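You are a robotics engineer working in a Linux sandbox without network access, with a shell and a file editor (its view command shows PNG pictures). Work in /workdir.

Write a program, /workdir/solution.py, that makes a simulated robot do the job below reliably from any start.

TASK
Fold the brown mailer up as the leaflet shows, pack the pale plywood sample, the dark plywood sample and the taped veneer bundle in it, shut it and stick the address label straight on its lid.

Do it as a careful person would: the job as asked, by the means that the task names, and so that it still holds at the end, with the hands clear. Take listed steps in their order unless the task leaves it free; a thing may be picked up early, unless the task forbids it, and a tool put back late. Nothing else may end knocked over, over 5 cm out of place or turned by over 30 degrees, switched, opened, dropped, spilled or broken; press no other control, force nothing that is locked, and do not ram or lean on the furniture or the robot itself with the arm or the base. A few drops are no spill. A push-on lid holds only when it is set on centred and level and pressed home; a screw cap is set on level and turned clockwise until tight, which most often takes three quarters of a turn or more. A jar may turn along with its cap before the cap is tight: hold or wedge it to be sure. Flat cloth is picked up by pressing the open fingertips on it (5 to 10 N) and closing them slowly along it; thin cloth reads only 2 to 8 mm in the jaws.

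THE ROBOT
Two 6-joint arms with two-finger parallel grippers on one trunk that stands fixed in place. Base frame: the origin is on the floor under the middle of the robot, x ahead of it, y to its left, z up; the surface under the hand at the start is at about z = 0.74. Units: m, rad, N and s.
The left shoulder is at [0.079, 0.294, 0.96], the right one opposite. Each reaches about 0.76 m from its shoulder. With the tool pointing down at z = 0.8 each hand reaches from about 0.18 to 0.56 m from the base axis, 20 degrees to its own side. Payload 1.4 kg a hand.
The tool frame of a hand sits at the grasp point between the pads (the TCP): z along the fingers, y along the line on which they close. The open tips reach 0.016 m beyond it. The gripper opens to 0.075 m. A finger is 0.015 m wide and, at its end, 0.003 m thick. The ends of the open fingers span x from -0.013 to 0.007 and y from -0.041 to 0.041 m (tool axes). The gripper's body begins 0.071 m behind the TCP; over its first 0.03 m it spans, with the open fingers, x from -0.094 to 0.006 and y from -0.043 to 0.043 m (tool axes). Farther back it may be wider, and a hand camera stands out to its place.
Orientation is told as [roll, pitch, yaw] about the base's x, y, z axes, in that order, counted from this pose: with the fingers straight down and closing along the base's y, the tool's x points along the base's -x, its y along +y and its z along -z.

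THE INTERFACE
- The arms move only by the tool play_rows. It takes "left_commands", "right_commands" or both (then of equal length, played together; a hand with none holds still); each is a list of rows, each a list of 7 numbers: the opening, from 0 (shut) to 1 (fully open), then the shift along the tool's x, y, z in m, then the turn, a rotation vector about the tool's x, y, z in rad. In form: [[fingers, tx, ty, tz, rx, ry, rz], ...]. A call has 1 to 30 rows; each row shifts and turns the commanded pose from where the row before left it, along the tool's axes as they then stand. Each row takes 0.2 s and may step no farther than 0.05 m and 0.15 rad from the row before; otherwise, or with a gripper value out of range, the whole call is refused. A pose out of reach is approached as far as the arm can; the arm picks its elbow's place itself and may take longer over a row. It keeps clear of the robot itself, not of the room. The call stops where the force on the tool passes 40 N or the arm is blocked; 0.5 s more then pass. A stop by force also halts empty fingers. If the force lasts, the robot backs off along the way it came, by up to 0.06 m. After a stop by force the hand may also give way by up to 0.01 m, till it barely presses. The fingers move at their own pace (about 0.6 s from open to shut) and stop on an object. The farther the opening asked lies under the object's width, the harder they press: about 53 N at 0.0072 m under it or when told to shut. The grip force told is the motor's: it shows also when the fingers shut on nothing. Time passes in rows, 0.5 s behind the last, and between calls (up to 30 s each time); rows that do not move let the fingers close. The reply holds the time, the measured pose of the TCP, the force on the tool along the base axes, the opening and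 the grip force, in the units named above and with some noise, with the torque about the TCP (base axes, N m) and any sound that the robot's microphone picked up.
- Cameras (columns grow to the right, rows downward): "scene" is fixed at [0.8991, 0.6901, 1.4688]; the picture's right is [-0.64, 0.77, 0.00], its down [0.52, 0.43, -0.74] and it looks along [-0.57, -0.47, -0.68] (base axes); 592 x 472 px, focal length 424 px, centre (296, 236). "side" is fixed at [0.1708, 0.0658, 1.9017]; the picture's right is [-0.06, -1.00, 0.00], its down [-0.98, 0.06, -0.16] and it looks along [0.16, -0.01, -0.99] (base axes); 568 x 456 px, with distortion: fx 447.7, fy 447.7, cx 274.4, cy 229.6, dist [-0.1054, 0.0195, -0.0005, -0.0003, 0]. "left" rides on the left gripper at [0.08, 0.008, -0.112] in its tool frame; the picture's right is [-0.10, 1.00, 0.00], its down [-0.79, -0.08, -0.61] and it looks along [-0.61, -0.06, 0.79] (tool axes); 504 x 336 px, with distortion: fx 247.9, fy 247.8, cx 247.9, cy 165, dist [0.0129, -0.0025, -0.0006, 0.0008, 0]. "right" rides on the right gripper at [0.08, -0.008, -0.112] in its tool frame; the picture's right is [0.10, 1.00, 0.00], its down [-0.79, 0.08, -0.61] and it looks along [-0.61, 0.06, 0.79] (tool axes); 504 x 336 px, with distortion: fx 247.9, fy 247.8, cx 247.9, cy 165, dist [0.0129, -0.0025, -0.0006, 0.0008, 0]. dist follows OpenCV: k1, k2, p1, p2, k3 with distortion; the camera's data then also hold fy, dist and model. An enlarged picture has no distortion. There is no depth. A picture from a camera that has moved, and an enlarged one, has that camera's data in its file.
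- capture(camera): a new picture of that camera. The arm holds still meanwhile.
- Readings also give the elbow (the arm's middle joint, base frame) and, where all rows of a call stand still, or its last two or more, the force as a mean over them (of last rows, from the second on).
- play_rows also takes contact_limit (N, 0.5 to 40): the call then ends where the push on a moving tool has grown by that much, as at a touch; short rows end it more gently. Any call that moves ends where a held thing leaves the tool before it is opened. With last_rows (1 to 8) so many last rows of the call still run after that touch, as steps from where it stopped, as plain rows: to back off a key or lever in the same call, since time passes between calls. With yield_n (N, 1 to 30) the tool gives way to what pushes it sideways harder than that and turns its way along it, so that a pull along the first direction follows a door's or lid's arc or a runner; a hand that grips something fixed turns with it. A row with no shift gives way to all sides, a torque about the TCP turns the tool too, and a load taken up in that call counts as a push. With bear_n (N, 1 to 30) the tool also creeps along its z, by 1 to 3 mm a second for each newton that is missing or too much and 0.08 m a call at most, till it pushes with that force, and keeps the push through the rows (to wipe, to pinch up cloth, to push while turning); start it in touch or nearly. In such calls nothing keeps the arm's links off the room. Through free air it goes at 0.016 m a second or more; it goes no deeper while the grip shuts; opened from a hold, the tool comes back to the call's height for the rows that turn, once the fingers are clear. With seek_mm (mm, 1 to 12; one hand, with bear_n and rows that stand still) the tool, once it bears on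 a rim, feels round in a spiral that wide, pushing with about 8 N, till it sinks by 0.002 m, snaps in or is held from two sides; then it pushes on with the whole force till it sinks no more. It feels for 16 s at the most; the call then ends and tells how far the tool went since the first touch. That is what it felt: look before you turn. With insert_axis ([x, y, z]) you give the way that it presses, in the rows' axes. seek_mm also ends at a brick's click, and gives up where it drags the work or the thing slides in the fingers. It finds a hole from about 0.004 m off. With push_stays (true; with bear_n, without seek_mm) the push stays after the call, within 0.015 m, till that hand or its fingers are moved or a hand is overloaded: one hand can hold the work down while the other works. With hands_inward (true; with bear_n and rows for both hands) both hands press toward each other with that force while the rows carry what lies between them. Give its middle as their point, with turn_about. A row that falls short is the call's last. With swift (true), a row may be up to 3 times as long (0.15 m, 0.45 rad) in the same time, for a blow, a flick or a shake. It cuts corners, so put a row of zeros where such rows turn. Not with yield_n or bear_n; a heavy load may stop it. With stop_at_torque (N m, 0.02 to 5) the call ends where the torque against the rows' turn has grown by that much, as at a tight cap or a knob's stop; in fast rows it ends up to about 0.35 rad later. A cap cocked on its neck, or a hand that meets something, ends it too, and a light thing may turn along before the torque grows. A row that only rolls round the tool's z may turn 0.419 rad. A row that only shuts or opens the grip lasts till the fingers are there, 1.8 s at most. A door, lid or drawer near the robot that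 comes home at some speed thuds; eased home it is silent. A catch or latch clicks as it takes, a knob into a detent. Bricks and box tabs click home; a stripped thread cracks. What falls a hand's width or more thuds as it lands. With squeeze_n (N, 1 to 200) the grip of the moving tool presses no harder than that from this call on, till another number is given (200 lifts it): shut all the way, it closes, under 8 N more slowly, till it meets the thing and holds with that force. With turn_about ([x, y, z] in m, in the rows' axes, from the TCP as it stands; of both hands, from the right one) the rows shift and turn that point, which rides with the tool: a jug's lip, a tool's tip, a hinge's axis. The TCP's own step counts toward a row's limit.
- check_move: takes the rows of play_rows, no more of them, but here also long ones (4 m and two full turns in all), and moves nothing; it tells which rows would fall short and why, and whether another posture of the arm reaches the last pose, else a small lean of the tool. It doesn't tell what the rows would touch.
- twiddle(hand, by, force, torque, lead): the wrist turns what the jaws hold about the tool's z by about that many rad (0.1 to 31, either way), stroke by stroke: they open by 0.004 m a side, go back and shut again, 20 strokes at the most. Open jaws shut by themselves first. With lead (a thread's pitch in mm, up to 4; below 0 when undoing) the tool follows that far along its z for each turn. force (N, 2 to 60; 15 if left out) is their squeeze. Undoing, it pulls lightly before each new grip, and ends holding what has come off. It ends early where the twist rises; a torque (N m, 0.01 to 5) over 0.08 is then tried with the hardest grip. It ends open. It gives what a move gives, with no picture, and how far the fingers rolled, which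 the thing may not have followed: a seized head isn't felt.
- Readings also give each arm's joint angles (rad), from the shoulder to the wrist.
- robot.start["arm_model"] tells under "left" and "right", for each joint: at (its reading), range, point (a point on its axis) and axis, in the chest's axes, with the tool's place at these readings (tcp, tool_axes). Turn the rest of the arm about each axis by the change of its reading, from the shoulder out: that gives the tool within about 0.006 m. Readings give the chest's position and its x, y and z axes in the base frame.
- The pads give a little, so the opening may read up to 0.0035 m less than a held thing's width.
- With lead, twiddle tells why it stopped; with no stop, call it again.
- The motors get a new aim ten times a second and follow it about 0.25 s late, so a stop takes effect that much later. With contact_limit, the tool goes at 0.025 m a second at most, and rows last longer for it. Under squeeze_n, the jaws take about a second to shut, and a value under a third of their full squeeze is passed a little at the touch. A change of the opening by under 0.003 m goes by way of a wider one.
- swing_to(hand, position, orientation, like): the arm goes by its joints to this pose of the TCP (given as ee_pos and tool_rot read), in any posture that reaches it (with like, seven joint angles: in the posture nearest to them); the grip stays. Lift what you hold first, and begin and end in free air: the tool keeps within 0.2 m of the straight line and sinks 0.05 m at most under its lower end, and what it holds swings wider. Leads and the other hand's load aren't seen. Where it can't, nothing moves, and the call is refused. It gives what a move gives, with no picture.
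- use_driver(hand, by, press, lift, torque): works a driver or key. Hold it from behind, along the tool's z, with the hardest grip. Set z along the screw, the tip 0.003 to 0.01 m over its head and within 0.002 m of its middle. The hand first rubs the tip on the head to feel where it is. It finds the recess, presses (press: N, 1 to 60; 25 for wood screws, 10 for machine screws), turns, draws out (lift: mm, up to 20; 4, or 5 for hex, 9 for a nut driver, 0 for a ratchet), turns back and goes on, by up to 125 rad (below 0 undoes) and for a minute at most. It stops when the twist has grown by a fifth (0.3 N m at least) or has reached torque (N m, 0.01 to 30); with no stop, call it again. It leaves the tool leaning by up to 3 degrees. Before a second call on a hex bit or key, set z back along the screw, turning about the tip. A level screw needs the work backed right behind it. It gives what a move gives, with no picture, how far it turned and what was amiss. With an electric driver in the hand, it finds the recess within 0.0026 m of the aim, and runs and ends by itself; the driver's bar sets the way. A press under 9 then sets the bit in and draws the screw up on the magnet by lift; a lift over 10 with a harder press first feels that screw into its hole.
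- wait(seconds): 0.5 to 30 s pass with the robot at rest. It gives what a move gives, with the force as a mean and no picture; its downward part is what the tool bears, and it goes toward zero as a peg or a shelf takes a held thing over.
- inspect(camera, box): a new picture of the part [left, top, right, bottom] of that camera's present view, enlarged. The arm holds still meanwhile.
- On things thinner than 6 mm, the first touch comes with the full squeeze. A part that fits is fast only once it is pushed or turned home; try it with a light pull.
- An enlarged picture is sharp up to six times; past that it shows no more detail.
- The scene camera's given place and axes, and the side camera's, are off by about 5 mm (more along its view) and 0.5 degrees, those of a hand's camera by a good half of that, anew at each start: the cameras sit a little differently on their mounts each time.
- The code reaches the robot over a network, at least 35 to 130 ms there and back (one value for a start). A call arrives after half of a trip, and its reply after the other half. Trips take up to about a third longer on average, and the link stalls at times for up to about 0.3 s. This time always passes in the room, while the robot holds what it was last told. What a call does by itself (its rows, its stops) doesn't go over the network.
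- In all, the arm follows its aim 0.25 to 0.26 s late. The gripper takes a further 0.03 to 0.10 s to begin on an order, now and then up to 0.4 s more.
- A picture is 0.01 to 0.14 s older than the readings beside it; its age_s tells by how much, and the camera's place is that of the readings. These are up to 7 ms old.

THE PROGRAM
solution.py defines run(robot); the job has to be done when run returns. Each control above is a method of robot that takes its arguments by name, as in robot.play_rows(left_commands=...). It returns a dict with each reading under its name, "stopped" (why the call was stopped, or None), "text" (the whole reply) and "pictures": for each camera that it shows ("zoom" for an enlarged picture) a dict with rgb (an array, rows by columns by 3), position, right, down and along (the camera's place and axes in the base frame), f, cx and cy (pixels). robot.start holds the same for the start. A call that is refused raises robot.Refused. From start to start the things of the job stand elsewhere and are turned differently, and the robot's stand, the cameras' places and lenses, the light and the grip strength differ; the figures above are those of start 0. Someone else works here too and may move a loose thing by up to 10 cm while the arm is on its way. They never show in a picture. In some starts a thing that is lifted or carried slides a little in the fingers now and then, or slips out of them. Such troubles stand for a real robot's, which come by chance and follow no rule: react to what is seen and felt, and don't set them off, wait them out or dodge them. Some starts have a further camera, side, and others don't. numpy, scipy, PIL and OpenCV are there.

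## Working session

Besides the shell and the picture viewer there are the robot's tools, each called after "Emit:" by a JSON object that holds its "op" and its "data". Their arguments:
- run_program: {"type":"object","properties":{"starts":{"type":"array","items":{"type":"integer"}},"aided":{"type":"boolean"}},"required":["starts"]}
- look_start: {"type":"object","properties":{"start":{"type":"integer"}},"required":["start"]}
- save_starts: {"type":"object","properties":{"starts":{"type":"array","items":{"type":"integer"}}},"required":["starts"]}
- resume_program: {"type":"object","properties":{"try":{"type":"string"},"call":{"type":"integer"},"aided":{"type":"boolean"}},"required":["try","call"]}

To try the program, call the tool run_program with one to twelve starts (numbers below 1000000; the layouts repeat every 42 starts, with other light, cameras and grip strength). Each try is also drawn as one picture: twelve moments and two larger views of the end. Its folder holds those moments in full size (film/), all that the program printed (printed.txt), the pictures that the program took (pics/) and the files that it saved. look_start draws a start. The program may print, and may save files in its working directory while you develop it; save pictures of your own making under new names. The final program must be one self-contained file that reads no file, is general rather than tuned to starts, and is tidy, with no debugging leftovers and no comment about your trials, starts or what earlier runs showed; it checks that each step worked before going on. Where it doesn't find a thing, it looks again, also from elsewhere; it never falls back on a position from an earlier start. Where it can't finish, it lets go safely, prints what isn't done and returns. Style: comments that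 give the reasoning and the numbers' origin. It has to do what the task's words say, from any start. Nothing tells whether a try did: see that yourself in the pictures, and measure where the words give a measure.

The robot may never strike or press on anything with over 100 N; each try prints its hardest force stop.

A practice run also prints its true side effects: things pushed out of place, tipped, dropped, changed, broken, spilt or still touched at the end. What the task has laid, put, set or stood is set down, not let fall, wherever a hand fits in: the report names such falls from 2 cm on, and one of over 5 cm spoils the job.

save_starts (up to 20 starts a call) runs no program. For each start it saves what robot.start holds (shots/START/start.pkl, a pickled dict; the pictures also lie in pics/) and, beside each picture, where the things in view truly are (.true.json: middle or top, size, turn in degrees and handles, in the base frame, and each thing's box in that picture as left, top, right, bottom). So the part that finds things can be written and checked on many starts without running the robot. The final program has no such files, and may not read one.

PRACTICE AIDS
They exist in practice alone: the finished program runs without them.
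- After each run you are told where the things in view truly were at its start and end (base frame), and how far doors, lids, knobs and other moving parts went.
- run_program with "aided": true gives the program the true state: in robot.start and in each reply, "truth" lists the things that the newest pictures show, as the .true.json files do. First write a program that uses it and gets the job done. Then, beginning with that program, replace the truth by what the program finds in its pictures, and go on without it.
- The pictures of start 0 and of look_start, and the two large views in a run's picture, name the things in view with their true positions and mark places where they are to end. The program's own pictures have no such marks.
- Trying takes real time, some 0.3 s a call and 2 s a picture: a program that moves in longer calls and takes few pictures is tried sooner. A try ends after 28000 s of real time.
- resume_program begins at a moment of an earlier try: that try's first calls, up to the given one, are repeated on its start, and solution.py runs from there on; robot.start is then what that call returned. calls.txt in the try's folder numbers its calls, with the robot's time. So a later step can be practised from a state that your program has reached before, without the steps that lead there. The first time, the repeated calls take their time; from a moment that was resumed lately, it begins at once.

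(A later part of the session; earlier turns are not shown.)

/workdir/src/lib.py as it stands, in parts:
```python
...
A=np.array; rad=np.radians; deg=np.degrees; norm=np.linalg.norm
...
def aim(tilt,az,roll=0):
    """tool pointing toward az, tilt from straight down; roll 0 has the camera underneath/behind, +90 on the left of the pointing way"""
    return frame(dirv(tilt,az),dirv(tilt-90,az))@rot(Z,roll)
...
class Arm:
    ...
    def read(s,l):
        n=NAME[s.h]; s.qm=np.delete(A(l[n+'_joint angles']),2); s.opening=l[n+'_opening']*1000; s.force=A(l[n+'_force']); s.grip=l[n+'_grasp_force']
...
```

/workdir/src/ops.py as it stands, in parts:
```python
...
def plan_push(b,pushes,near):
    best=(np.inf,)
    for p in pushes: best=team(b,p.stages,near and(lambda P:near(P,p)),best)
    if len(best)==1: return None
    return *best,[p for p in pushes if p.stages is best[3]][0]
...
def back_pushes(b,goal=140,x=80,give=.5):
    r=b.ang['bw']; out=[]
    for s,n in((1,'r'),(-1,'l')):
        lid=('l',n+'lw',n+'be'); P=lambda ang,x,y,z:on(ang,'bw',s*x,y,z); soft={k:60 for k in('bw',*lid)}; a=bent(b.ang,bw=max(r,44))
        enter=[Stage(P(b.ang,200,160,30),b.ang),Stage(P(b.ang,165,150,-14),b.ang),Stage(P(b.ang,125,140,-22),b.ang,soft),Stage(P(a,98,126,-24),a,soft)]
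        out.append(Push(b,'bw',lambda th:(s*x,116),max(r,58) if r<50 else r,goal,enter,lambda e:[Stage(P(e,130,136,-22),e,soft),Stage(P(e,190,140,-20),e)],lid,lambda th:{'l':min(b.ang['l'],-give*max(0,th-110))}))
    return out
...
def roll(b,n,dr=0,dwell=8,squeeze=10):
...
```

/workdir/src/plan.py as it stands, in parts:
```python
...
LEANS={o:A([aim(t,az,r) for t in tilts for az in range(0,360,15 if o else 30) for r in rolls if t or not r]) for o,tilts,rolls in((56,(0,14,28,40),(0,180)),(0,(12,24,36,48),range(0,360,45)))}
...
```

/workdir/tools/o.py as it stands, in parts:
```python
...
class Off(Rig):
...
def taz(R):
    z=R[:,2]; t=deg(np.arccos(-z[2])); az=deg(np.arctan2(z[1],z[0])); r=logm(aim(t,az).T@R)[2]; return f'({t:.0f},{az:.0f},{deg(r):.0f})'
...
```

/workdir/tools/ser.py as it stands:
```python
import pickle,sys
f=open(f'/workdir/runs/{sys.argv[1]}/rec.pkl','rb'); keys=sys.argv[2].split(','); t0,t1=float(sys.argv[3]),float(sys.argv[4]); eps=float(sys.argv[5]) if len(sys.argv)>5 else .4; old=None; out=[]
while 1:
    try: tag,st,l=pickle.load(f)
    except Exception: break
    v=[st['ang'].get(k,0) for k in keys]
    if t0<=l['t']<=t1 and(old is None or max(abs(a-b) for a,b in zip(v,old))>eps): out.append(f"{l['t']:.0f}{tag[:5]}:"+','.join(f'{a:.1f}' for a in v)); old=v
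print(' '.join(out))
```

Emit:
{"op": "run_program", "data": {"starts": [33,37,41,75,79], "aided": true}}

```text
start 33: the program ran to its end; ended at 685 s after 460 calls; force stops 1, the hardest at 40 N; side effects: none; picture: runs/055_start33/film.png
truly, at the start (base frame, m): brown mailer middle [0.448, -0.004, 0.741], turned -111.0 degrees; pale plywood sample middle [0.435, 0.232, 0.749], turned 64.0 degrees; brown mailer inside top [0.452, -0.005, 0.743], turned -111.0 degrees; dark plywood sample middle [0.637, 0.325, 0.749], turned -10.0 degrees; taped veneer bundle middle [0.499, -0.497, 0.749], turned 51.0 degrees; address label middle [0.698, -0.405, 0.815], turned -107.0 degrees; brown mailer front wall middle [0.361, 0.029, 0.741], turned to 0.0 degrees (shut 90.0, open 0.0); brown mailer left front ear middle [0.407, 0.148, 0.741], turned to -0.0 degrees (shut 90.0, open 0.0); brown mailer left outer wall middle [0.495, 0.123, 0.741], turned to 0.0 degrees (shut 90.0, open 0.0); brown mailer right front ear middle [0.317, -0.09, 0.741], turned to -0.0 degrees (shut 90.0, open 0.0); brown mailer left wall top middle [0.508, 0.155, 0.741], turned to 0.0 degrees (shut 90.0, open 0.0); brown mailer left inner wall middle [0.52, 0.188, 0.741], turned to 0.0 degrees (shut 90.0, open 0.0); brown mailer right outer wall middle [0.4, -0.13, 0.741], turned to 0.0 degrees (shut 90.0, open 0.0); brown mailer back wall middle [0.535, -0.036, 0.741], turned to -0.0 degrees (shut 90.0, open 0.0); brown mailer left back ear middle [0.578, 0.083, 0.741], turned to 0.0 degrees (shut 90.0, open 0.0); brown mailer right wall top middle [0.388, -0.163, 0.741], turned to 0.0 degrees (shut 90.0, open 0.0)
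truly, at the end (base frame, m): brown mailer middle [0.408, 0.005, 0.741], turned -85.0 degrees; pale plywood sample middle [0.408, 0.484, 0.749], turned -179.0 degrees; brown mailer inside top [0.412, 0.005, 0.743], turned -85.0 degrees; dark plywood sample middle [0.637, 0.325, 0.749], turned -10.0 degrees; taped veneer bundle middle [0.499, -0.497, 0.749], turned 51.0 degrees; address label middle [0.698, -0.405, 0.815], turned -107.0 degrees; brown mailer left inner wall middle [0.39, 0.199, 0.782], turned to 1.2 degrees (shut 90.0, open 0.0); brown mailer left lid wing middle [0.471, 0.126, 0.865], turned to 0.8 degrees (shut 90.0, open 0.0); brown mailer left wall top middle [0.393, 0.169, 0.768], turned to 1.2 degrees (shut 90.0, open 0.0); brown mailer right inner wall middle [0.426, -0.192, 0.778], turned to 1.1 degrees (shut 90.0, open 0.0); brown mailer left front ear middle [0.362, 0.104, 0.774], turned to 84.3 degrees (shut 90.0, open 0.0); brown mailer right lid wing middle [0.492, -0.103, 0.865], turned to 1.0 degrees (shut 90.0, open 0.0); brown mailer left outer wall middle [0.396, 0.137, 0.754], turned to 23.0 degrees (shut 90.0, open 0.0); brown mailer right front ear middle [0.381, -0.103, 0.774], turned to 80.6 degrees (shut 90.0, open 0.0); brown mailer right wall top middle [0.423, -0.16, 0.765], turned to 1.1 degrees (shut 90.0, open 0.0); brown mailer left back ear middle [0.436, 0.11, 0.774], turned to 85.6 degrees (shut 90.0, open 0.0)
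truly, parts that move: brown mailer front wall turns from 90 (shut) to 0 (open) degrees: 0 at the start, 0 to 142.6 on the way, 85.3 at the end; brown mailer left front ear turns from 90 (shut) to 0 (open) degrees: -0 at the start, -17.5 to 142 on the way, 84.3 at the end; brown mailer left outer wall turns from 90 (shut) to 0 (open) degrees: 0 at the start, 0 to 58.2 on the way, 23 at the end; brown mailer right front ear turns from 90 (shut) to 0 (open) degrees: -0 at the start, -17.5 to 135.9 on the way, 80.6 at the end; brown mailer left wall top turns from 90 (shut) to 0 (open) degrees: 0 at the start, 0 to 8 on the way, 1.2 at the end; brown mailer left inner wall turns from 90 (shut) to 0 (open) degrees: 0 at the start, 0 to 7.1 on the way, 1.2 at the end; brown mailer right outer wall turns from 90 (shut) to 0 (open) degrees: 0 at the start, -1.1 to 58.6 on the way, 20.3 at the end; brown mailer back wall turns from 90 (shut) to 0 (open) degrees: -0 at the start, -0.8 to 143.5 on the way, 84.2 at the end

start 37: the program ran to its end; ended at 290 s after 215 calls; force stops 0; side effects: none; picture: runs/055_start37/film.png
truly, at the start (base frame, m): brown mailer middle [0.433, 0.022, 0.741], turned -87.0 degrees; pale plywood sample middle [0.467, 0.347, 0.749], turned -161.0 degrees; brown mailer inside top [0.437, 0.022, 0.743], turned -87.0 degrees; dark plywood sample middle [0.479, 0.536, 0.749], turned 110.0 degrees; taped veneer bundle middle [0.36, -0.363, 0.749], turned -102.0 degrees; address label middle [0.64, -0.236, 0.815], turned -53.0 degrees; brown mailer right inner wall middle [0.444, -0.182, 0.741], turned to 0.0 degrees (shut 90.0, open 0.0); brown mailer right wall top middle [0.442, -0.148, 0.741], turned to 0.0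 degrees (shut 90.0, open 0.0); brown mailer left inner wall middle [0.422, 0.226, 0.741], turned to 0.0 degrees (shut 90.0, open 0.0); brown mailer right front ear middle [0.348, -0.11, 0.741], turned to -0.0 degrees (shut 90.0, open 0.0); brown mailer right outer wall middle [0.44, -0.113, 0.741], turned to 0.0 degrees (shut 90.0, open 0.0); brown mailer left wall top middle [0.424, 0.192, 0.741], turned to 0.0 degrees (shut 90.0, open 0.0)
truly, at the end (base frame, m): brown mailer middle [0.444, 0.045, 0.742], turned -100.0 degrees; pale plywood sample middle [0.359, 0.485, 0.749], turned -180.0 degrees; brown mailer inside top [0.448, 0.044, 0.743], turned -100.0 degrees; dark plywood sample middle [0.479, 0.536, 0.749], turned 110.0 degrees; taped veneer bundle middle [0.415, -0.486, 0.749], turned 60.0 degrees; address label middle [0.64, -0.236, 0.815], turned -53.0 degrees; brown mailer left front ear middle [0.38, 0.186, 0.757], turned to 0.1 degrees (shut 90.0, open 0.0); brown mailer right inner wall middle [0.409, -0.156, 0.742], turned to 0.6 degrees (shut 90.0, open 0.0); brown mailer front wall middle [0.357, 0.06, 0.758], turned to 31.1 degrees (shut 90.0, open 0.0); brown mailer right front ear middle [0.336, -0.065, 0.758], turned to 1.0 degrees (shut 90.0, open 0.0); brown mailer left wall top middle [0.473, 0.212, 0.742], turned to -0.0 degrees (shut 90.0, open 0.0); brown mailer left inner wall middle [0.479, 0.246, 0.742], turned to -0.0 degrees (shut 90.0, open 0.0); brown mailer left outer wall middle [0.467, 0.178, 0.742], turned to 0.1 degrees (shut 90.0, open 0.0); brown mailer right wall top middle [0.415, -0.122, 0.742], turned to 0.7 degrees (shut 90.0, open 0.0); brown mailer right outer wall middle [0.421, -0.088, 0.742], turned to 0.0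 degrees (shut 90.0, open 0.0); brown mailer right back ear middle [0.51, -0.096, 0.752], turned to -1.6 degrees (shut 90.0, open 0.0)
truly, parts that move: brown mailer right inner wall turns from 90 (shut) to 0 (open) degrees: 0 at the start, 0 to 0.7 on the way, 0.6 at the end; brown mailer right wall top turns from 90 (shut) to 0 (open) degrees: 0 at the start, 0 to 0.9 on the way, 0.7 at the end; brown mailer left inner wall turns from 90 (shut) to 0 (open) degrees: 0 at the start, 0 to 0 on the way, -0 at the end; brown mailer right front ear turns from 90 (shut) to 0 (open) degrees: -0 at the start, -1.4 to 3.4 on the way, 1 at the end; brown mailer right outer wall turns from 90 (shut) to 0 (open) degrees: 0 at the start, -1.9 to 0.1 on the way, 0 at the end; brown mailer left wall top turns from 90 (shut) to 0 (open) degrees: 0 at the start, 0 to 0 on the way, -0 at the end; brown mailer left outer wall turns from 90 (shut) to 0 (open) degrees: 0 at the start, 0 to 0.1 on the way, 0.1 at the end; brown mailer left front ear turns from 90 (shut) to 0 (open) degrees: -0 at the start, -0 to 0.1 on the way, 0.1 at the end

start 41: the program crashed; ended at 29 s after 20 calls; force stops 0; side effects: none; picture: runs/055_start41/film.png
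truly, at the start (base frame, m): brown mailer middle [0.462, -0.021, 0.741], turned -88.0 degrees; pale plywood sample middle [0.571, 0.234, 0.749], turned 124.0 degrees; brown mailer inside top [0.466, -0.02, 0.743], turned -88.0 degrees; dark plywood sample middle [0.401, 0.331, 0.749], turned 1.0 degrees; taped veneer bundle middle [0.371, -0.337, 0.749], turned 48.0 degrees; address label middle [0.66, -0.33, 0.815], turned -74.0 degrees; brown mailer left front ear middle [0.367, 0.104, 0.741], turned to -0.0 degrees (shut 90.0, open 0.0); brown mailer front wall middle [0.369, -0.023, 0.741], turned to 0.0 degrees (shut 90.0, open 0.0); brown mailer left outer wall middle [0.458, 0.114, 0.741], turned to 0.0 degrees (shut 90.0, open 0.0); brown mailer left wall top middle [0.457, 0.149, 0.741], turned to 0.0 degrees (shut 90.0, open 0.0); brown mailer left inner wall middle [0.456, 0.184, 0.741], turned to 0.0 degrees (shut 90.0, open 0.0); brown mailer right front ear middle [0.374, -0.15, 0.741], turned to -0.0 degrees (shut 90.0, open 0.0); brown mailer left back ear middle [0.55, 0.109, 0.741], turned to 0.0 degrees (shut 90.0, open 0.0); brown mailer right outer wall middle [0.466, -0.155, 0.741], turned to 0.0 degrees (shut 90.0, open 0.0); brown mailer right wall top middle [0.467, -0.19, 0.741], turned to 0.0 degrees (shut 90.0, open 0.0); brown mailer right inner wall middle [0.468, -0.225, 0.741], turned to 0.0 degrees (shut 90.0, open 0.0)
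truly, at the end (base frame, m): brown mailer middle [0.462, -0.021, 0.741], turned -88.0 degrees; pale plywood sample middle [0.415, 0.485, 0.749], turned 180.0 degrees; brown mailer inside top [0.466, -0.02, 0.743], turned -88.0 degrees; dark plywood sample middle [0.401, 0.331, 0.749], turned 1.0 degrees; taped veneer bundle middle [0.371, -0.337, 0.749], turned 48.0 degrees; address label middle [0.66, -0.33, 0.815], turned -74.0 degrees; brown mailer right front ear middle [0.374, -0.15, 0.741], turned to -0.0 degrees (shut 90.0, open 0.0); brown mailer left front ear middle [0.367, 0.104, 0.741], turned to -0.0 degrees (shut 90.0, open 0.0); brown mailer right inner wall middle [0.468, -0.225, 0.741], turned to 0.0 degrees (shut 90.0, open 0.0); brown mailer left inner wall middle [0.456, 0.184, 0.741], turned to 0.0 degrees (shut 90.0, open 0.0); brown mailer right wall top middle [0.467, -0.19, 0.741], turned to 0.0 degrees (shut 90.0, open 0.0); brown mailer left wall top middle [0.457, 0.149, 0.741], turned to 0.0 degrees (shut 90.0, open 0.0); brown mailer right outer wall middle [0.466, -0.155, 0.741], turned to 0.0 degrees (shut 90.0, open 0.0); brown mailer left outer wall middle [0.458, 0.114, 0.741], turned to 0.0 degrees (shut 90.0, open 0.0); brown mailer front wall middle [0.369, -0.023, 0.741], turned to 0.0 degrees (shut 90.0, open 0.0); brown mailer right back ear middle [0.557, -0.145, 0.741], turned to 0.0 degrees (shut 90.0, open 0.0)
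truly, parts that move: brown mailer left front ear turns from 90 (shut) to 0 (open) degrees: -0 at the start, -0 to -0 on the way, -0 at the end; brown mailer front wall turns from 90 (shut) to 0 (open) degrees: 0 at the start, 0 to 0 on the way, 0 at the end; brown mailer left outer wall turns from 90 (shut) to 0 (open) degrees: 0 at the start, 0 to 0 on the way, 0 at the end; brown mailer left wall top turns from 90 (shut) to 0 (open) degrees: 0 at the start, 0 to 0 on the way, 0 at the end; brown mailer left inner wall turns from 90 (shut) to 0 (open) degrees: 0 at the start, 0 to 0 on the way, 0 at the end; brown mailer right front ear turns from 90 (shut) to 0 (open) degrees: -0 at the start, -0 to -0 on the way, -0 at the end; brown mailer left back ear turns from 90 (shut) to 0 (open) degrees: 0 at the start, 0 to 0 on the way, 0 at the end; brown mailer right outer wall turns from 90 (shut) to 0 (open) degrees: 0 at the start, 0 to 0 on the way, 0 at the end
Traceback (most recent call last):
  File "solution.py", line 898, in run
    survey(b); park(b); look(b); clear_away(b); until(b,None,lambda i:haul(b,440,10,-115))
                                 ~~~~~~~~~~^^^
  File "solution.py", line 893, in clear_away
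    transfer(b,n,places); park(b); b.zoom('scene',(0,0,0),1500); b.box()
    ~~~~~~~~^^^^^^^^^^^^
  File "solution.py", line 756, in transfer
    cost,h,way=min(((c.min(),h,ways[c.argmin()]) for h in NAME for c in[cheapest(b,h,ways,like,[{n:40,'table':15}]*3+[{n:40,'table':15,'base':15}]*3)]),key=lambda e:e[0])
               ~~~^^^^^^^^^^^^^^^^^^^^^^^^^^^^^^^^^^^^^^^^^^^^^^^^^^^^^^^^^^^^^^^^^^^^^^^^^^^^^^^^^^^^^^^^^^^^^^^^^^^^^^^^^^^^^^^^^^^^^^^^^^^^^^^^^^^^^^^^^^^^^^^^^^^^^^^^
  File "solution.py", line 756, in <genexpr>
    cost,h,way=min(((c.min(),h,ways[c.argmin()]) for h in NAME for c in[cheapest(b,h,ways,like,[{n:40,'table':15}]*3+[{n:40,'table':15,'base':15}]*3)]),key=lambda e:e[0])
                     ~~~~~^^
ValueError: zero-size array to reduction operation minimum which has no identity

start 75: the program ran to its end; ended at 665 s after 454 calls; force stops 0; side effects: none; picture: runs/055_start75/film.png
truly, at the start (base frame, m): brown mailer middle [0.448, -0.004, 0.741], turned -111.0 degrees; pale plywood sample middle [0.435, 0.232, 0.749], turned 64.0 degrees; brown mailer inside top [0.452, -0.005, 0.743], turned -111.0 degrees; dark plywood sample middle [0.637, 0.325, 0.749], turned -10.0 degrees; taped veneer bundle middle [0.499, -0.497, 0.749], turned 51.0 degrees; address label middle [0.698, -0.405, 0.815], turned -107.0 degrees; brown mailer left front ear middle [0.407, 0.148, 0.741], turned to -0.0 degrees (shut 90.0, open 0.0); brown mailer front wall middle [0.361, 0.029, 0.741], turned to 0.0 degrees (shut 90.0, open 0.0); brown mailer left outer wall middle [0.495, 0.123, 0.741], turned to 0.0 degrees (shut 90.0, open 0.0); brown mailer left wall top middle [0.508, 0.155, 0.741], turned to 0.0 degrees (shut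 90.0, open 0.0); brown mailer left inner wall middle [0.52, 0.188, 0.741], turned to 0.0 degrees (shut 90.0, open 0.0); brown mailer right front ear middle [0.317, -0.09, 0.741], turned to -0.0 degrees (shut 90.0, open 0.0); brown mailer left back ear middle [0.578, 0.083, 0.741], turned to 0.0 degrees (shut 90.0, open 0.0); brown mailer right outer wall middle [0.4, -0.13, 0.741], turned to 0.0 degrees (shut 90.0, open 0.0); brown mailer back wall middle [0.535, -0.036, 0.741], turned to -0.0 degrees (shut 90.0, open 0.0); brown mailer right wall top middle [0.388, -0.163, 0.741], turned to 0.0 degrees (shut 90.0, open 0.0)
truly, at the end (base frame, m): brown mailer middle [0.413, 0.004, 0.741], turned -84.0 degrees; pale plywood sample middle [0.41, 0.485, 0.749], turned -180.0 degrees; brown mailer inside top [0.417, 0.004, 0.743], turned -84.0 degrees; dark plywood sample middle [0.637, 0.325, 0.749], turned -10.0 degrees; taped veneer bundle middle [0.499, -0.497, 0.749], turned 51.0 degrees; address label middle [0.698, -0.405, 0.815], turned -107.0 degrees; brown mailer left inner wall middle [0.393, 0.198, 0.783], turned to 1.2 degrees (shut 90.0, open 0.0); brown mailer left lid wing middle [0.482, 0.127, 0.864], turned to 0.7 degrees (shut 90.0, open 0.0); brown mailer left wall top middle [0.396, 0.167, 0.768], turned to 1.2 degrees (shut 90.0, open 0.0); brown mailer right inner wall middle [0.434, -0.192, 0.78], turned to 1.2 degrees (shut 90.0, open 0.0); brown mailer left front ear middle [0.366, 0.101, 0.773], turned to 85.9 degrees (shut 90.0, open 0.0); brown mailer left outer wall middle [0.399, 0.135, 0.754], turned to 23.4 degrees (shut 90.0, open 0.0); brown mailer right wall top middle [0.431, -0.161, 0.766], turned to 1.2 degrees (shut 90.0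, open 0.0); brown mailer right front ear middle [0.388, -0.101, 0.773], turned to 86.1 degrees (shut 90.0, open 0.0); brown mailer right lid wing middle [0.506, -0.102, 0.864], turned to 1.0 degrees (shut 90.0, open 0.0); brown mailer left back ear middle [0.441, 0.109, 0.776], turned to 86.5 degrees (shut 90.0, open 0.0)
truly, parts that move: brown mailer left front ear turns from 90 (shut) to 0 (open) degrees: -0 at the start, -16.2 to 144.7 on the way, 85.9 at the end; brown mailer front wall turns from 90 (shut) to 0 (open) degrees: 0 at the start, 0 to 144.1 on the way, 86.3 at the end; brown mailer left outer wall turns from 90 (shut) to 0 (open) degrees: 0 at the start, 0 to 57.8 on the way, 23.4 at the end; brown mailer left wall top turns from 90 (shut) to 0 (open) degrees: 0 at the start, 0 to 8.5 on the way, 1.2 at the end; brown mailer left inner wall turns from 90 (shut) to 0 (open) degrees: 0 at the start, 0 to 7.5 on the way, 1.2 at the end; brown mailer right front ear turns from 90 (shut) to 0 (open) degrees: -0 at the start, -21.2 to 145.1 on the way, 86.1 at the end; brown mailer left back ear turns from 90 (shut) to 0 (open) degrees: 0 at the start, -0.9 to 145.7 on the way, 86.5 at the end; brown mailer right outer wall turns from 90 (shut) to 0 (open) degrees: 0 at the start, -0.5 to 58 on the way, 21.5 at the end

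start 79: the program ran to its end; ended at 259 s after 177 calls; force stops 0; side effects: none; picture: runs/055_start79/film.png
truly, at the start (base frame, m): brown mailer middle [0.433, 0.022, 0.741], turned -87.0 degrees; pale plywood sample middle [0.467, 0.347, 0.749], turned -161.0 degrees; brown mailer inside top [0.437, 0.022, 0.743], turned -87.0 degrees; dark plywood sample middle [0.479, 0.536, 0.749], turned 110.0 degrees; taped veneer bundle middle [0.36, -0.363, 0.749], turned -102.0 degrees; address label middle [0.64, -0.236, 0.815], turned -53.0 degrees; brown mailer left front ear middle [0.334, 0.144, 0.741], turned to -0.0 degrees (shut 90.0, open 0.0); brown mailer left outer wall middle [0.425, 0.157, 0.741], turned to 0.0 degrees (shut 90.0, open 0.0); brown mailer left wall top middle [0.424, 0.192, 0.741], turned to 0.0 degrees (shut 90.0, open 0.0); brown mailer front wall middle [0.34, 0.017, 0.741], turned to 0.0 degrees (shut 90.0, open 0.0); brown mailer left inner wall middle [0.422, 0.226, 0.741], turned to 0.0 degrees (shut 90.0, open 0.0); brown mailer right front ear middle [0.348, -0.11, 0.741], turned to -0.0 degrees (shut 90.0, open 0.0); brown mailer left back ear middle [0.517, 0.154, 0.741], turned to 0.0 degrees (shut 90.0, open 0.0); brown mailer right outer wall middle [0.44, -0.113, 0.741], turned to 0.0 degrees (shut 90.0, open 0.0); brown mailer right wall top middle [0.442, -0.148, 0.741], turned to 0.0 degrees (shut 90.0, open 0.0); brown mailer right inner wall middle [0.444, -0.182, 0.741], turned to 0.0 degrees (shut 90.0, open 0.0)
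truly, at the end (base frame, m): brown mailer middle [0.444, 0.045, 0.741], turned -100.0 degrees; pale plywood sample middle [0.359, 0.486, 0.749], turned -180.0 degrees; brown mailer inside top [0.448, 0.045, 0.743], turned -100.0 degrees; dark plywood sample middle [0.479, 0.536, 0.749], turned 110.0 degrees; taped veneer bundle middle [0.416, -0.485, 0.749], turned 60.0 degrees; address label middle [0.64, -0.236, 0.815], turned -53.0 degrees; brown mailer left front ear middle [0.381, 0.187, 0.756], turned to -0.0 degrees (shut 90.0, open 0.0); brown mailer right inner wall middle [0.407, -0.155, 0.743], turned to 0.5 degrees (shut 90.0, open 0.0); brown mailer right front ear middle [0.335, -0.064, 0.757], turned to 1.1 degrees (shut 90.0, open 0.0); brown mailer front wall middle [0.357, 0.062, 0.757], turned to 29.1 degrees (shut 90.0, open 0.0); brown mailer right wall top middle [0.413, -0.122, 0.742], turned to 1.2 degrees (shut 90.0, open 0.0); brown mailer left wall top middle [0.475, 0.213, 0.742], turned to -0.0 degrees (shut 90.0, open 0.0); brown mailer left inner wall middle [0.481, 0.246, 0.742], turned to -0.0 degrees (shut 90.0, open 0.0); brown mailer left outer wall middle [0.469, 0.178, 0.742], turned to 0.0 degrees (shut 90.0, open 0.0); brown mailer right outer wall middle [0.42, -0.087, 0.742], turned to 0.0 degrees (shut 90.0, open 0.0); brown mailer right lid wing middle [0.556, -0.093, 0.841], turned to 1.4 degrees (shut 90.0, open 0.0)
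truly, parts that move: brown mailer left front ear turns from 90 (shut) to 0 (open) degrees: -0 at the start, -0 to -0 on the way, -0 at the end; brown mailer left outer wall turns from 90 (shut) to 0 (open) degrees: 0 at the start, -0.4 to 0.3 on the way, 0 at the end; brown mailer left wall top turns from 90 (shut) to 0 (open) degrees: 0 at the start, 0 to 0 on the way, -0 at the end; brown mailer front wall turns from 90 (shut) to 0 (open) degrees: 0 at the start, 0 to 59.7 on the way, 29.1 at the end; brown mailer left inner wall turns from 90 (shut) to 0 (open) degrees: 0 at the start, 0 to 0 on the way, -0 at the end; brown mailer right front ear turns from 90 (shut) to 0 (open) degrees: -0 at the start, -1.6 to 3.6 on the way, 1.1 at the end; brown mailer left back ear turns from 90 (shut) to 0 (open) degrees: 0 at the start, 0 to 0.2 on the way, 0.2 at the end; brown mailer right outer wall turns from 90 (shut) to 0 (open) degrees: 0 at the start, -1.8 to 0.2 on the way, 0 at the end
```

```bash
cd /workdir; grep -E "^(ANG|RETRY|FAIL|plan|EAR)" runs/055_start37/log.txt | cut -c1-130; grep -E "^(haul|clamp|tilt|open)" runs/055_start37/log.txt | head -8 | cut -c1-130; for s in 33 75; do echo; grep -E "^(ANG|RETRY|FAIL|plan|EAR)" runs/055_start$s/log.txt | cut -c1-130 | tail -9; python3 tools/ser.py 055_start$s bw,fw,rbe,lbe 540 700 1; done; grep -A14 -m1 "^plan bw" runs/055_start37/log.txt | cut -c1-150
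```

```text
ANG 7.8 {}
plan haul 0.0 left (1, -1, -1, 26)
EAR 0 54.6
ANG 76.2 {}
plan ear fw 1.6 right (1, -1, 1, 38) 60 hold [-22.  -22.    4.5] [ 0.  0. -1.] 56
EAR 0 43.3
EAR 1 43.0
EAR 2 42.8
EAR 3 43.2
EAR 4 54.1
ANG 179.9 {'fw': 31}
plan ear bw 1.2 right (1, 1, 1, 26) 60 hold [-44.  -22.    4.5] [ 0.  0. -1.] 56
EAR 0 54.199999999999996
ANG 234.1 {'fw': 31, 'bw': 28}
plan bw 18.4 right 80 hold [ 66.  -44.    4.5] [ 0.   0.6 -0.8] 0
ANG 285.4 {'fw': 31, 'bw': 23}
RETRY no plan
ANG 285.4 {'fw': 31, 'bw': 23}
RETRY no plan
ANG 285.4 {'fw': 31, 'bw': 23}
FAIL gave up
ANG 285.4 {'fw': 31, 'bw': 23}
tilt 64.7 L[127 -69 5] d[0 -3 0] F[-2 -3 9] o55 fw=5
clamp 66.0 L[126 -67 6] d[0 -3 1] F[-1 -2 8] o55 
tilt 67.2 L[127 -67 7] d[1 -3 1] F[-3 -3 5] o55 box[0 -1 1]0/0 fw=13
haul 70.2 L[83 -88 9] d[-9 21 1] F[-3 2 1] o55 box[-13 22 4]-21/1 fw=7
open 71.5 L[123 -59 7] d[-1 3 1] F[1 0 1] o62 box[-26 1 2]8/0 fw=0
tilt 96.6 R[126 -63 7] d[1 3 1] F[3 -2 9] o54 fw=3 rfe=3
clamp 98.0 R[125 -59 7] d[-1 5 1] F[0 0 4] o43 fw=0
open 99.2 R[122 -61 8] d[-5 0 1] F[0 0 -1] o62 

ANG 573.1 {'fw': 85, 'lfe': 84, 'low': 25, 'rfe': 80, 'row': 25, 'bw': 75, 'lbe': 86, 'rbe': 86}
plan bw 2.0 left -80 hold [ 32.  -63.5  39.9] [ 0.   0.1 -1. ] 0
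ANG 609.9 {'fw': 85, 'lfe': 84, 'low': 23, 'rfe': 80, 'row': 21, 'bw': 84, 'lbe': 86, 'rbe': 86}
plan bw 1.4 left -80 hold [ 32.  -63.5  39.9] [ 0.   0.1 -1. ] 0
ANG 644.9 {'fw': 85, 'lfe': 84, 'low': 23, 'rfe': 80, 'row': 21, 'bw': 84, 'lbe': 86, 'rbe': 86}
plan bw 1.4 left -80 hold [ 32.  -63.5  39.9] [ 0.   0.1 -1. ] 0
ANG 683.4 {'fw': 85, 'lfe': 84, 'low': 23, 'rfe': 81, 'row': 20, 'bw': 84, 'lbe': 86, 'rbe': 86}
FAIL gave up
ANG 683.4 {'fw': 85, 'lfe': 84, 'low': 23, 'rfe': 81, 'row': 20, 'bw': 84, 'lbe': 86, 'rbe': 86}
544:75.4,85.3,86.4,85.5 551handl:75.4,86.6,86.4,85.5 553lift:75.2,71.6,86.4,85.5 558lower:74.8,87.8,86.4,85.5 566:74.8,85.3,86.4,85.5 586handl:74.8,87.0,86.4,85.5 591bw75r:86.2,87.2,86.4,85.5 592bw87r:91.0,89.0,86.4,85.5 598out:84.6,87.3,86.4,85.6 602:84.5,85.3,86.4,85.6 621handl:83.6,86.4,86.4,85.6 627bw84r:91.1,88.1,86.4,85.7 634out:84.6,86.8,86.4,85.6 638:84.4,85.3,86.4,85.6 656handl:83.7,87.0,86.4,85.6 662bw83r:91.1,88.2,86.4,85.6 666bw93r:91.2,89.3,86.4,85.9 672out:84.6,87.3,86.4,85.6 676:84.2,85.3,86.4,85.6

ANG 552.0 {'lfe': 86, 'fw': 86, 'low': 25, 'rfe': 86, 'lbe': 86, 'row': 25, 'bw': 71, 'rbe': 85}
plan bw 2.5 left -80 hold [ 32.  -63.5  39.9] [ 0.   0.1 -1. ] 0
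ANG 589.3 {'lfe': 86, 'fw': 86, 'low': 23, 'rfe': 86, 'lbe': 86, 'row': 22, 'bw': 81, 'rbe': 86}
plan bw 1.9 left -80 hold [ 32.  -63.5  39.9] [ 0.   0.1 -1. ] 0
ANG 625.1 {'lfe': 86, 'fw': 86, 'low': 23, 'rfe': 86, 'lbe': 86, 'row': 22, 'bw': 81, 'rbe': 86}
plan bw 1.6 left -80 hold [ 32.  -63.5  39.9] [ 0.   0.1 -1. ] 0
ANG 664.8 {'lfe': 86, 'fw': 86, 'low': 23, 'rfe': 86, 'lbe': 86, 'row': 22, 'bw': 81, 'rbe': 86}
FAIL gave up
ANG 664.8 {'lfe': 86, 'fw': 86, 'low': 23, 'rfe': 86, 'lbe': 86, 'row': 22, 'bw': 81, 'rbe': 86}
540raise:70.5,88.1,85.4,86.5 545:70.6,86.3,85.4,86.5 570bw71r:81.5,87.4,85.4,86.5 571bw83r:90.9,89.6,85.4,86.5 572bw93r:91.1,91.2,85.4,86.5 578out:81.5,87.6,85.6,86.5 582:80.7,86.3,85.6,86.5 606bw80r:91.1,86.8,85.6,86.5 607bw90r:91.2,89.6,85.7,86.5 613out:80.9,86.9,85.6,86.5 643bw79r:89.5,86.8,85.6,86.4 644bw87r:91.2,89.0,85.6,86.4 647bw93r:91.3,91.0,86.0,86.4 653out:80.9,87.0,85.6,86.5
plan bw 18.4 right 80 hold [ 66.  -44.    4.5] [ 0.   0.6 -0.8] 0
hold 246.4 L[72 -42 5] d[6 2 0] F[1 -1 16] box[0 0 1]0/0 bw=28
in 247.6 R[168 150 32] d[1 2 2] F[2 -1 2] 
in 248.7 R[125 142 18] d[0 1 0] F[1 -3 2] 
in 249.9 R[102 131 26] d[4 5 -2] F[3 -2 3] box[-2 -2 1]1/0 
in 251.2 R[87 110 49] d[7 9 8] F[4 3 0] box[-5 -6 2]5/0 bw=50 rlw=2
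bw54r68x0 252.2 R[87 99 57] d[7 2 3] F[4 3 -2] box[-6 -7 1]5/0 bw=59
bw66r67x-1 253.4 R[87 86 63] d[7 5 2] F[3 5 -2] bw=68 rbe=3
bw75r66x0 254.4 R[80 57 56] d[0 -14 -5] F[1 1 -1] box[-9 -10 1]8/0 bw=43 rlw=7
bw101r55x-3 255.8 R[80 33 45] d[0 -13 -10] F[-1 0 -1] box[-9 -11 1]8/0 bw=28 rbe=-1 rlw=1
bw129r52x-3 257.2 R[82 14 25] d[2 -9 -15] F[0 3 0] bw=23
top 272.8 L[68 -43 5] d[2 1 0] F[1 -2 15] R[82 14 25] d[2 -9 -15] F[0 3 0] 
out 275.1 R[77 77 55] d[-1 0 0] F[-1 0 0] 
ANG 285.4 {'fw': 31, 'bw': 23}
   no pose left 4
```

```bash
cd /workdir
export OMP_NUM_THREADS=1; cat > /tmp/a.py <<'E'
exec(open('/workdir/tools/o.py').read())
del LEANS[0]
LEANS[56]=A([aim(t,az,r) for t in (0,14,26,36,46,54) for az in range(0,360,15) for r in (0,180) if t or not r])
fw=int(sys.argv[1])
for goal in(125,135,142):
  for x in(460,400):
    o=''
    for yaw in(-90,-105,-120,-135):
        b=Off((x,0,yaw),fw=fw,bw=28); p=plan_push(b,back_pushes(b,goal),near_hinge); o+=f'{yaw}: '+(f'{p[0]:.0f}{NAME[p[1]][0]}{p[2].p[:2].round()}{taz(p[2].R)}' if p else '-')+'  '
    print(fw,goal,x,o,flush=True)
E
(python3 /tmp/a.py 0 > /tmp/o0 &  python3 /tmp/a.py 28 > /tmp/o1; wait); cat /tmp/o0 /tmp/o1
```

```text
0 125 460 -90: 23l[-22. -44.](46,90,0)  -105: 14r[ 66. -44.](46,75,0)  -120: 12r[ 66. -44.](46,75,0)  -135: 11r[ 66. -44.](46,75,0)  
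0 125 400 -90: 17r[ 66. -44.](46,75,0)  -105: 14r[ 66. -44.](46,75,0)  -120: 12r[ 66. -44.](46,75,0)  -135: 10r[ 66. -44.](46,75,0)  
0 135 460 -90: -  -105: -  -120: -  -135: -  
0 135 400 -90: -  -105: -  -120: -  -135: -  
0 142 460 -90: -  -105: -  -120: -  -135: -  
0 142 400 -90: -  -105: -  -120: -  -135: -  
28 125 460 -90: 23l[-22. -44.](46,90,0)  -105: 14r[ 66. -44.](46,75,0)  -120: 12r[ 66. -44.](46,75,0)  -135: 11r[ 66. -44.](46,75,0)  
28 125 400 -90: 17r[ 66. -44.](46,75,0)  -105: 14r[ 66. -44.](46,75,0)  -120: 12r[ 66. -44.](46,75,0)  -135: 10r[ 66. -44.](46,75,0)  
28 135 460 -90: -  -105: -  -120: -  -135: -  
28 135 400 -90: -  -105: -  -120: -  -135: -  
28 142 460 -90: -  -105: -  -120: -  -135: -  
28 142 400 -90: -  -105: -  -120: -  -135: -  
```

```bash
cd /workdir; grep -B3 -A4 '!!' runs/055_start33/log.txt | cut -c1-220 | head -30; grep -h "^hold" runs/055_start*/log.txt | cut -c1-80; for s in 33 75; do grep -A12 -m1 "^plan bw" runs/055_start$s/log.txt | cut -c1-110; done
```

```text
back 110.0 R[128 -62 6] d[1 0 -1] F[-1 1 0] o54 fw=28
open 111.3 R[128 -63 6] d[2 0 -1] F[1 3 -2] o62 fw=26
off 112.5 R[133 -55 12] d[-3 0 -9] F[-3 0 -7] o62 box[2 4 4]2/2 
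   !! stopped in row 1 (left hand): the force on the tool passed its limit at 40 N (the readings are from after the stop); the commanded pose is now the measured one
anchor 114.4 [0. 0. 0. 0. 0. 0.] [0.1 0.  0.  0.  0.  0. ] 
anchor 115.2 [0. 0. 0. 0. 0. 0.] [0.  0.1 0.  0.  0.  0. ] 
 115.2 R[144 -59 55] d[0 0 0] F[0 0 0] o62 box[8 9 2]4/0 rfe=-0
   q [ 19.  27. 119.  31.  48. -44.]
hold 81.8 L[-43 -45 5] d[1 -1 0] F[-1 0 18] o56 box[0 0 1]0/0 
hold 137.2 L[-45 -23 5] d[-1 -1 0] F[-1 -3 19] o56 box[0 0 1]0/0 
hold 193.0 L[69 -43 6] d[3 1 2] F[-1 -3 17] box[0 0 1]0/0 
hold 256.7 L[-23 22 6] d[-2 0 1] F[0 -1 16] box[0 0 1]0/0 lbe=-9
hold 87.3 L[-21 -21 4] d[1 1 0] F[0 1 17] o56 box[0 0 1]0/0 
hold 191.6 L[-43 -22 4] d[1 0 -1] F[-1 -2 17] o56 
hold 246.4 L[72 -42 5] d[6 2 0] F[1 -1 16] box[0 0 1]0/0 bw=28
hold 65.0 L[-43 -44 5] d[1 0 1] F[-1 -2 18] o56 box[0 0 1]0/0 
hold 126.5 L[-44 1 7] d[0 1 2] F[0 0 18] o56 box[0 0 1]0/0 
hold 176.7 L[70 -42 6] d[4 2 2] F[0 0 17] 
hold 241.2 R[21 21 8] d[-1 -1 3] F[1 -1 19] box[0 0 1]0/0 
hold 93.5 L[-21 -22 4] d[1 0 0] F[-1 -1 17] o56 box[0 0 1]0/0 
hold 145.6 L[-44 -23 4] d[0 -1 0] F[-1 1 18] o56 box[0 0 1]0/0 
hold 206.5 L[70 -43 5] d[4 1 0] F[0 -1 14] box[1 0 1]0/0 
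plan bw 16.5 right 80 hold [ 66.  -44.    4.5] [ 0.   0.6 -0.8] 0
hold 193.0 L[69 -43 6] d[3 1 2] F[-1 -3 17] box[0 0 1]0/0 
in 194.2 R[165 146 31] d[-2 -1 0] F[0 -3 2] 
in 195.4 R[125 140 19] d[0 -1 0] F[1 -1 2] 
in 196.4 R[101 126 24] d[3 1 -3] F[1 -2 2] box[-1 0 1]1/0 rlw=2
in 197.8 R[82 99 47] d[2 4 2] F[1 3 -2] box[-2 -2 2]2/0 bw=58
bw56r59x0 198.8 R[81 88 48] d[1 0 -1] F[1 4 -2] bw=70
bw67r53x0 199.8 R[78 76 51] d[-2 -3 -2] F[0 3 -1] bw=82
bw80r52x-1 200.8 R[78 63 55] d[-2 -3 -2] F[1 5 0] box[-2 -2 1]2/0 bw=97
bw95r53x-2 201.8 R[78 49 52] d[-2 -3 -4] F[0 6 0] bw=113
bw110r52x-3 202.8 R[78 36 47] d[-2 -2 -4] F[-1 4 0] bw=128
bw125r53x-3 203.8 R[78 29 43] d[-2 3 0] F[0 4 3] bw=136 rbe=-3
bw134r52x-2 204.8 R[79 27 40] d[-1 7 3] F[1 6 5] bw=139 rbe=-9
plan bw 15.7 right 80 hold [ 66.  -44.    4.5] [ 0.   0.6 -0.8] 0
hold 176.7 L[70 -42 6] d[4 2 2] F[0 0 17] 
in 177.8 R[165 148 28] d[-1 -1 1] F[1 -1 2] 
in 179.0 R[124 141 15] d[-1 -1 0] F[2 -2 1] 
in 180.2 R[100 126 26] d[2 1 -2] F[2 0 0] box[0 0 1]1/0 bw=31 rlw=3
in 181.5 R[82 98 46] d[2 2 1] F[3 2 1] box[-1 -2 2]2/0 bw=59
bw57r57x0 182.5 R[80 86 47] d[0 -1 -2] F[1 5 -2] bw=70
bw68r52x0 183.4 R[80 76 52] d[0 -2 -2] F[0 3 -1] bw=83
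bw81r52x-1 184.4 R[79 62 55] d[-1 -4 -1] F[0 6 0] box[-1 -2 1]2/0 bw=98
bw96r53x-2 185.4 R[80 48 53] d[0 -3 -2] F[0 5 0] bw=113
bw110r54x-3 186.3 R[80 36 49] d[0 -2 -1] F[0 3 1] bw=126
bw123r54x-3 187.3 R[80 30 43] d[0 3 -1] F[-1 4 2] bw=135
bw133r52x-3 188.3 R[77 29 39] d[-3 9 2] F[0 7 3] bw=138 rbe=-5
```

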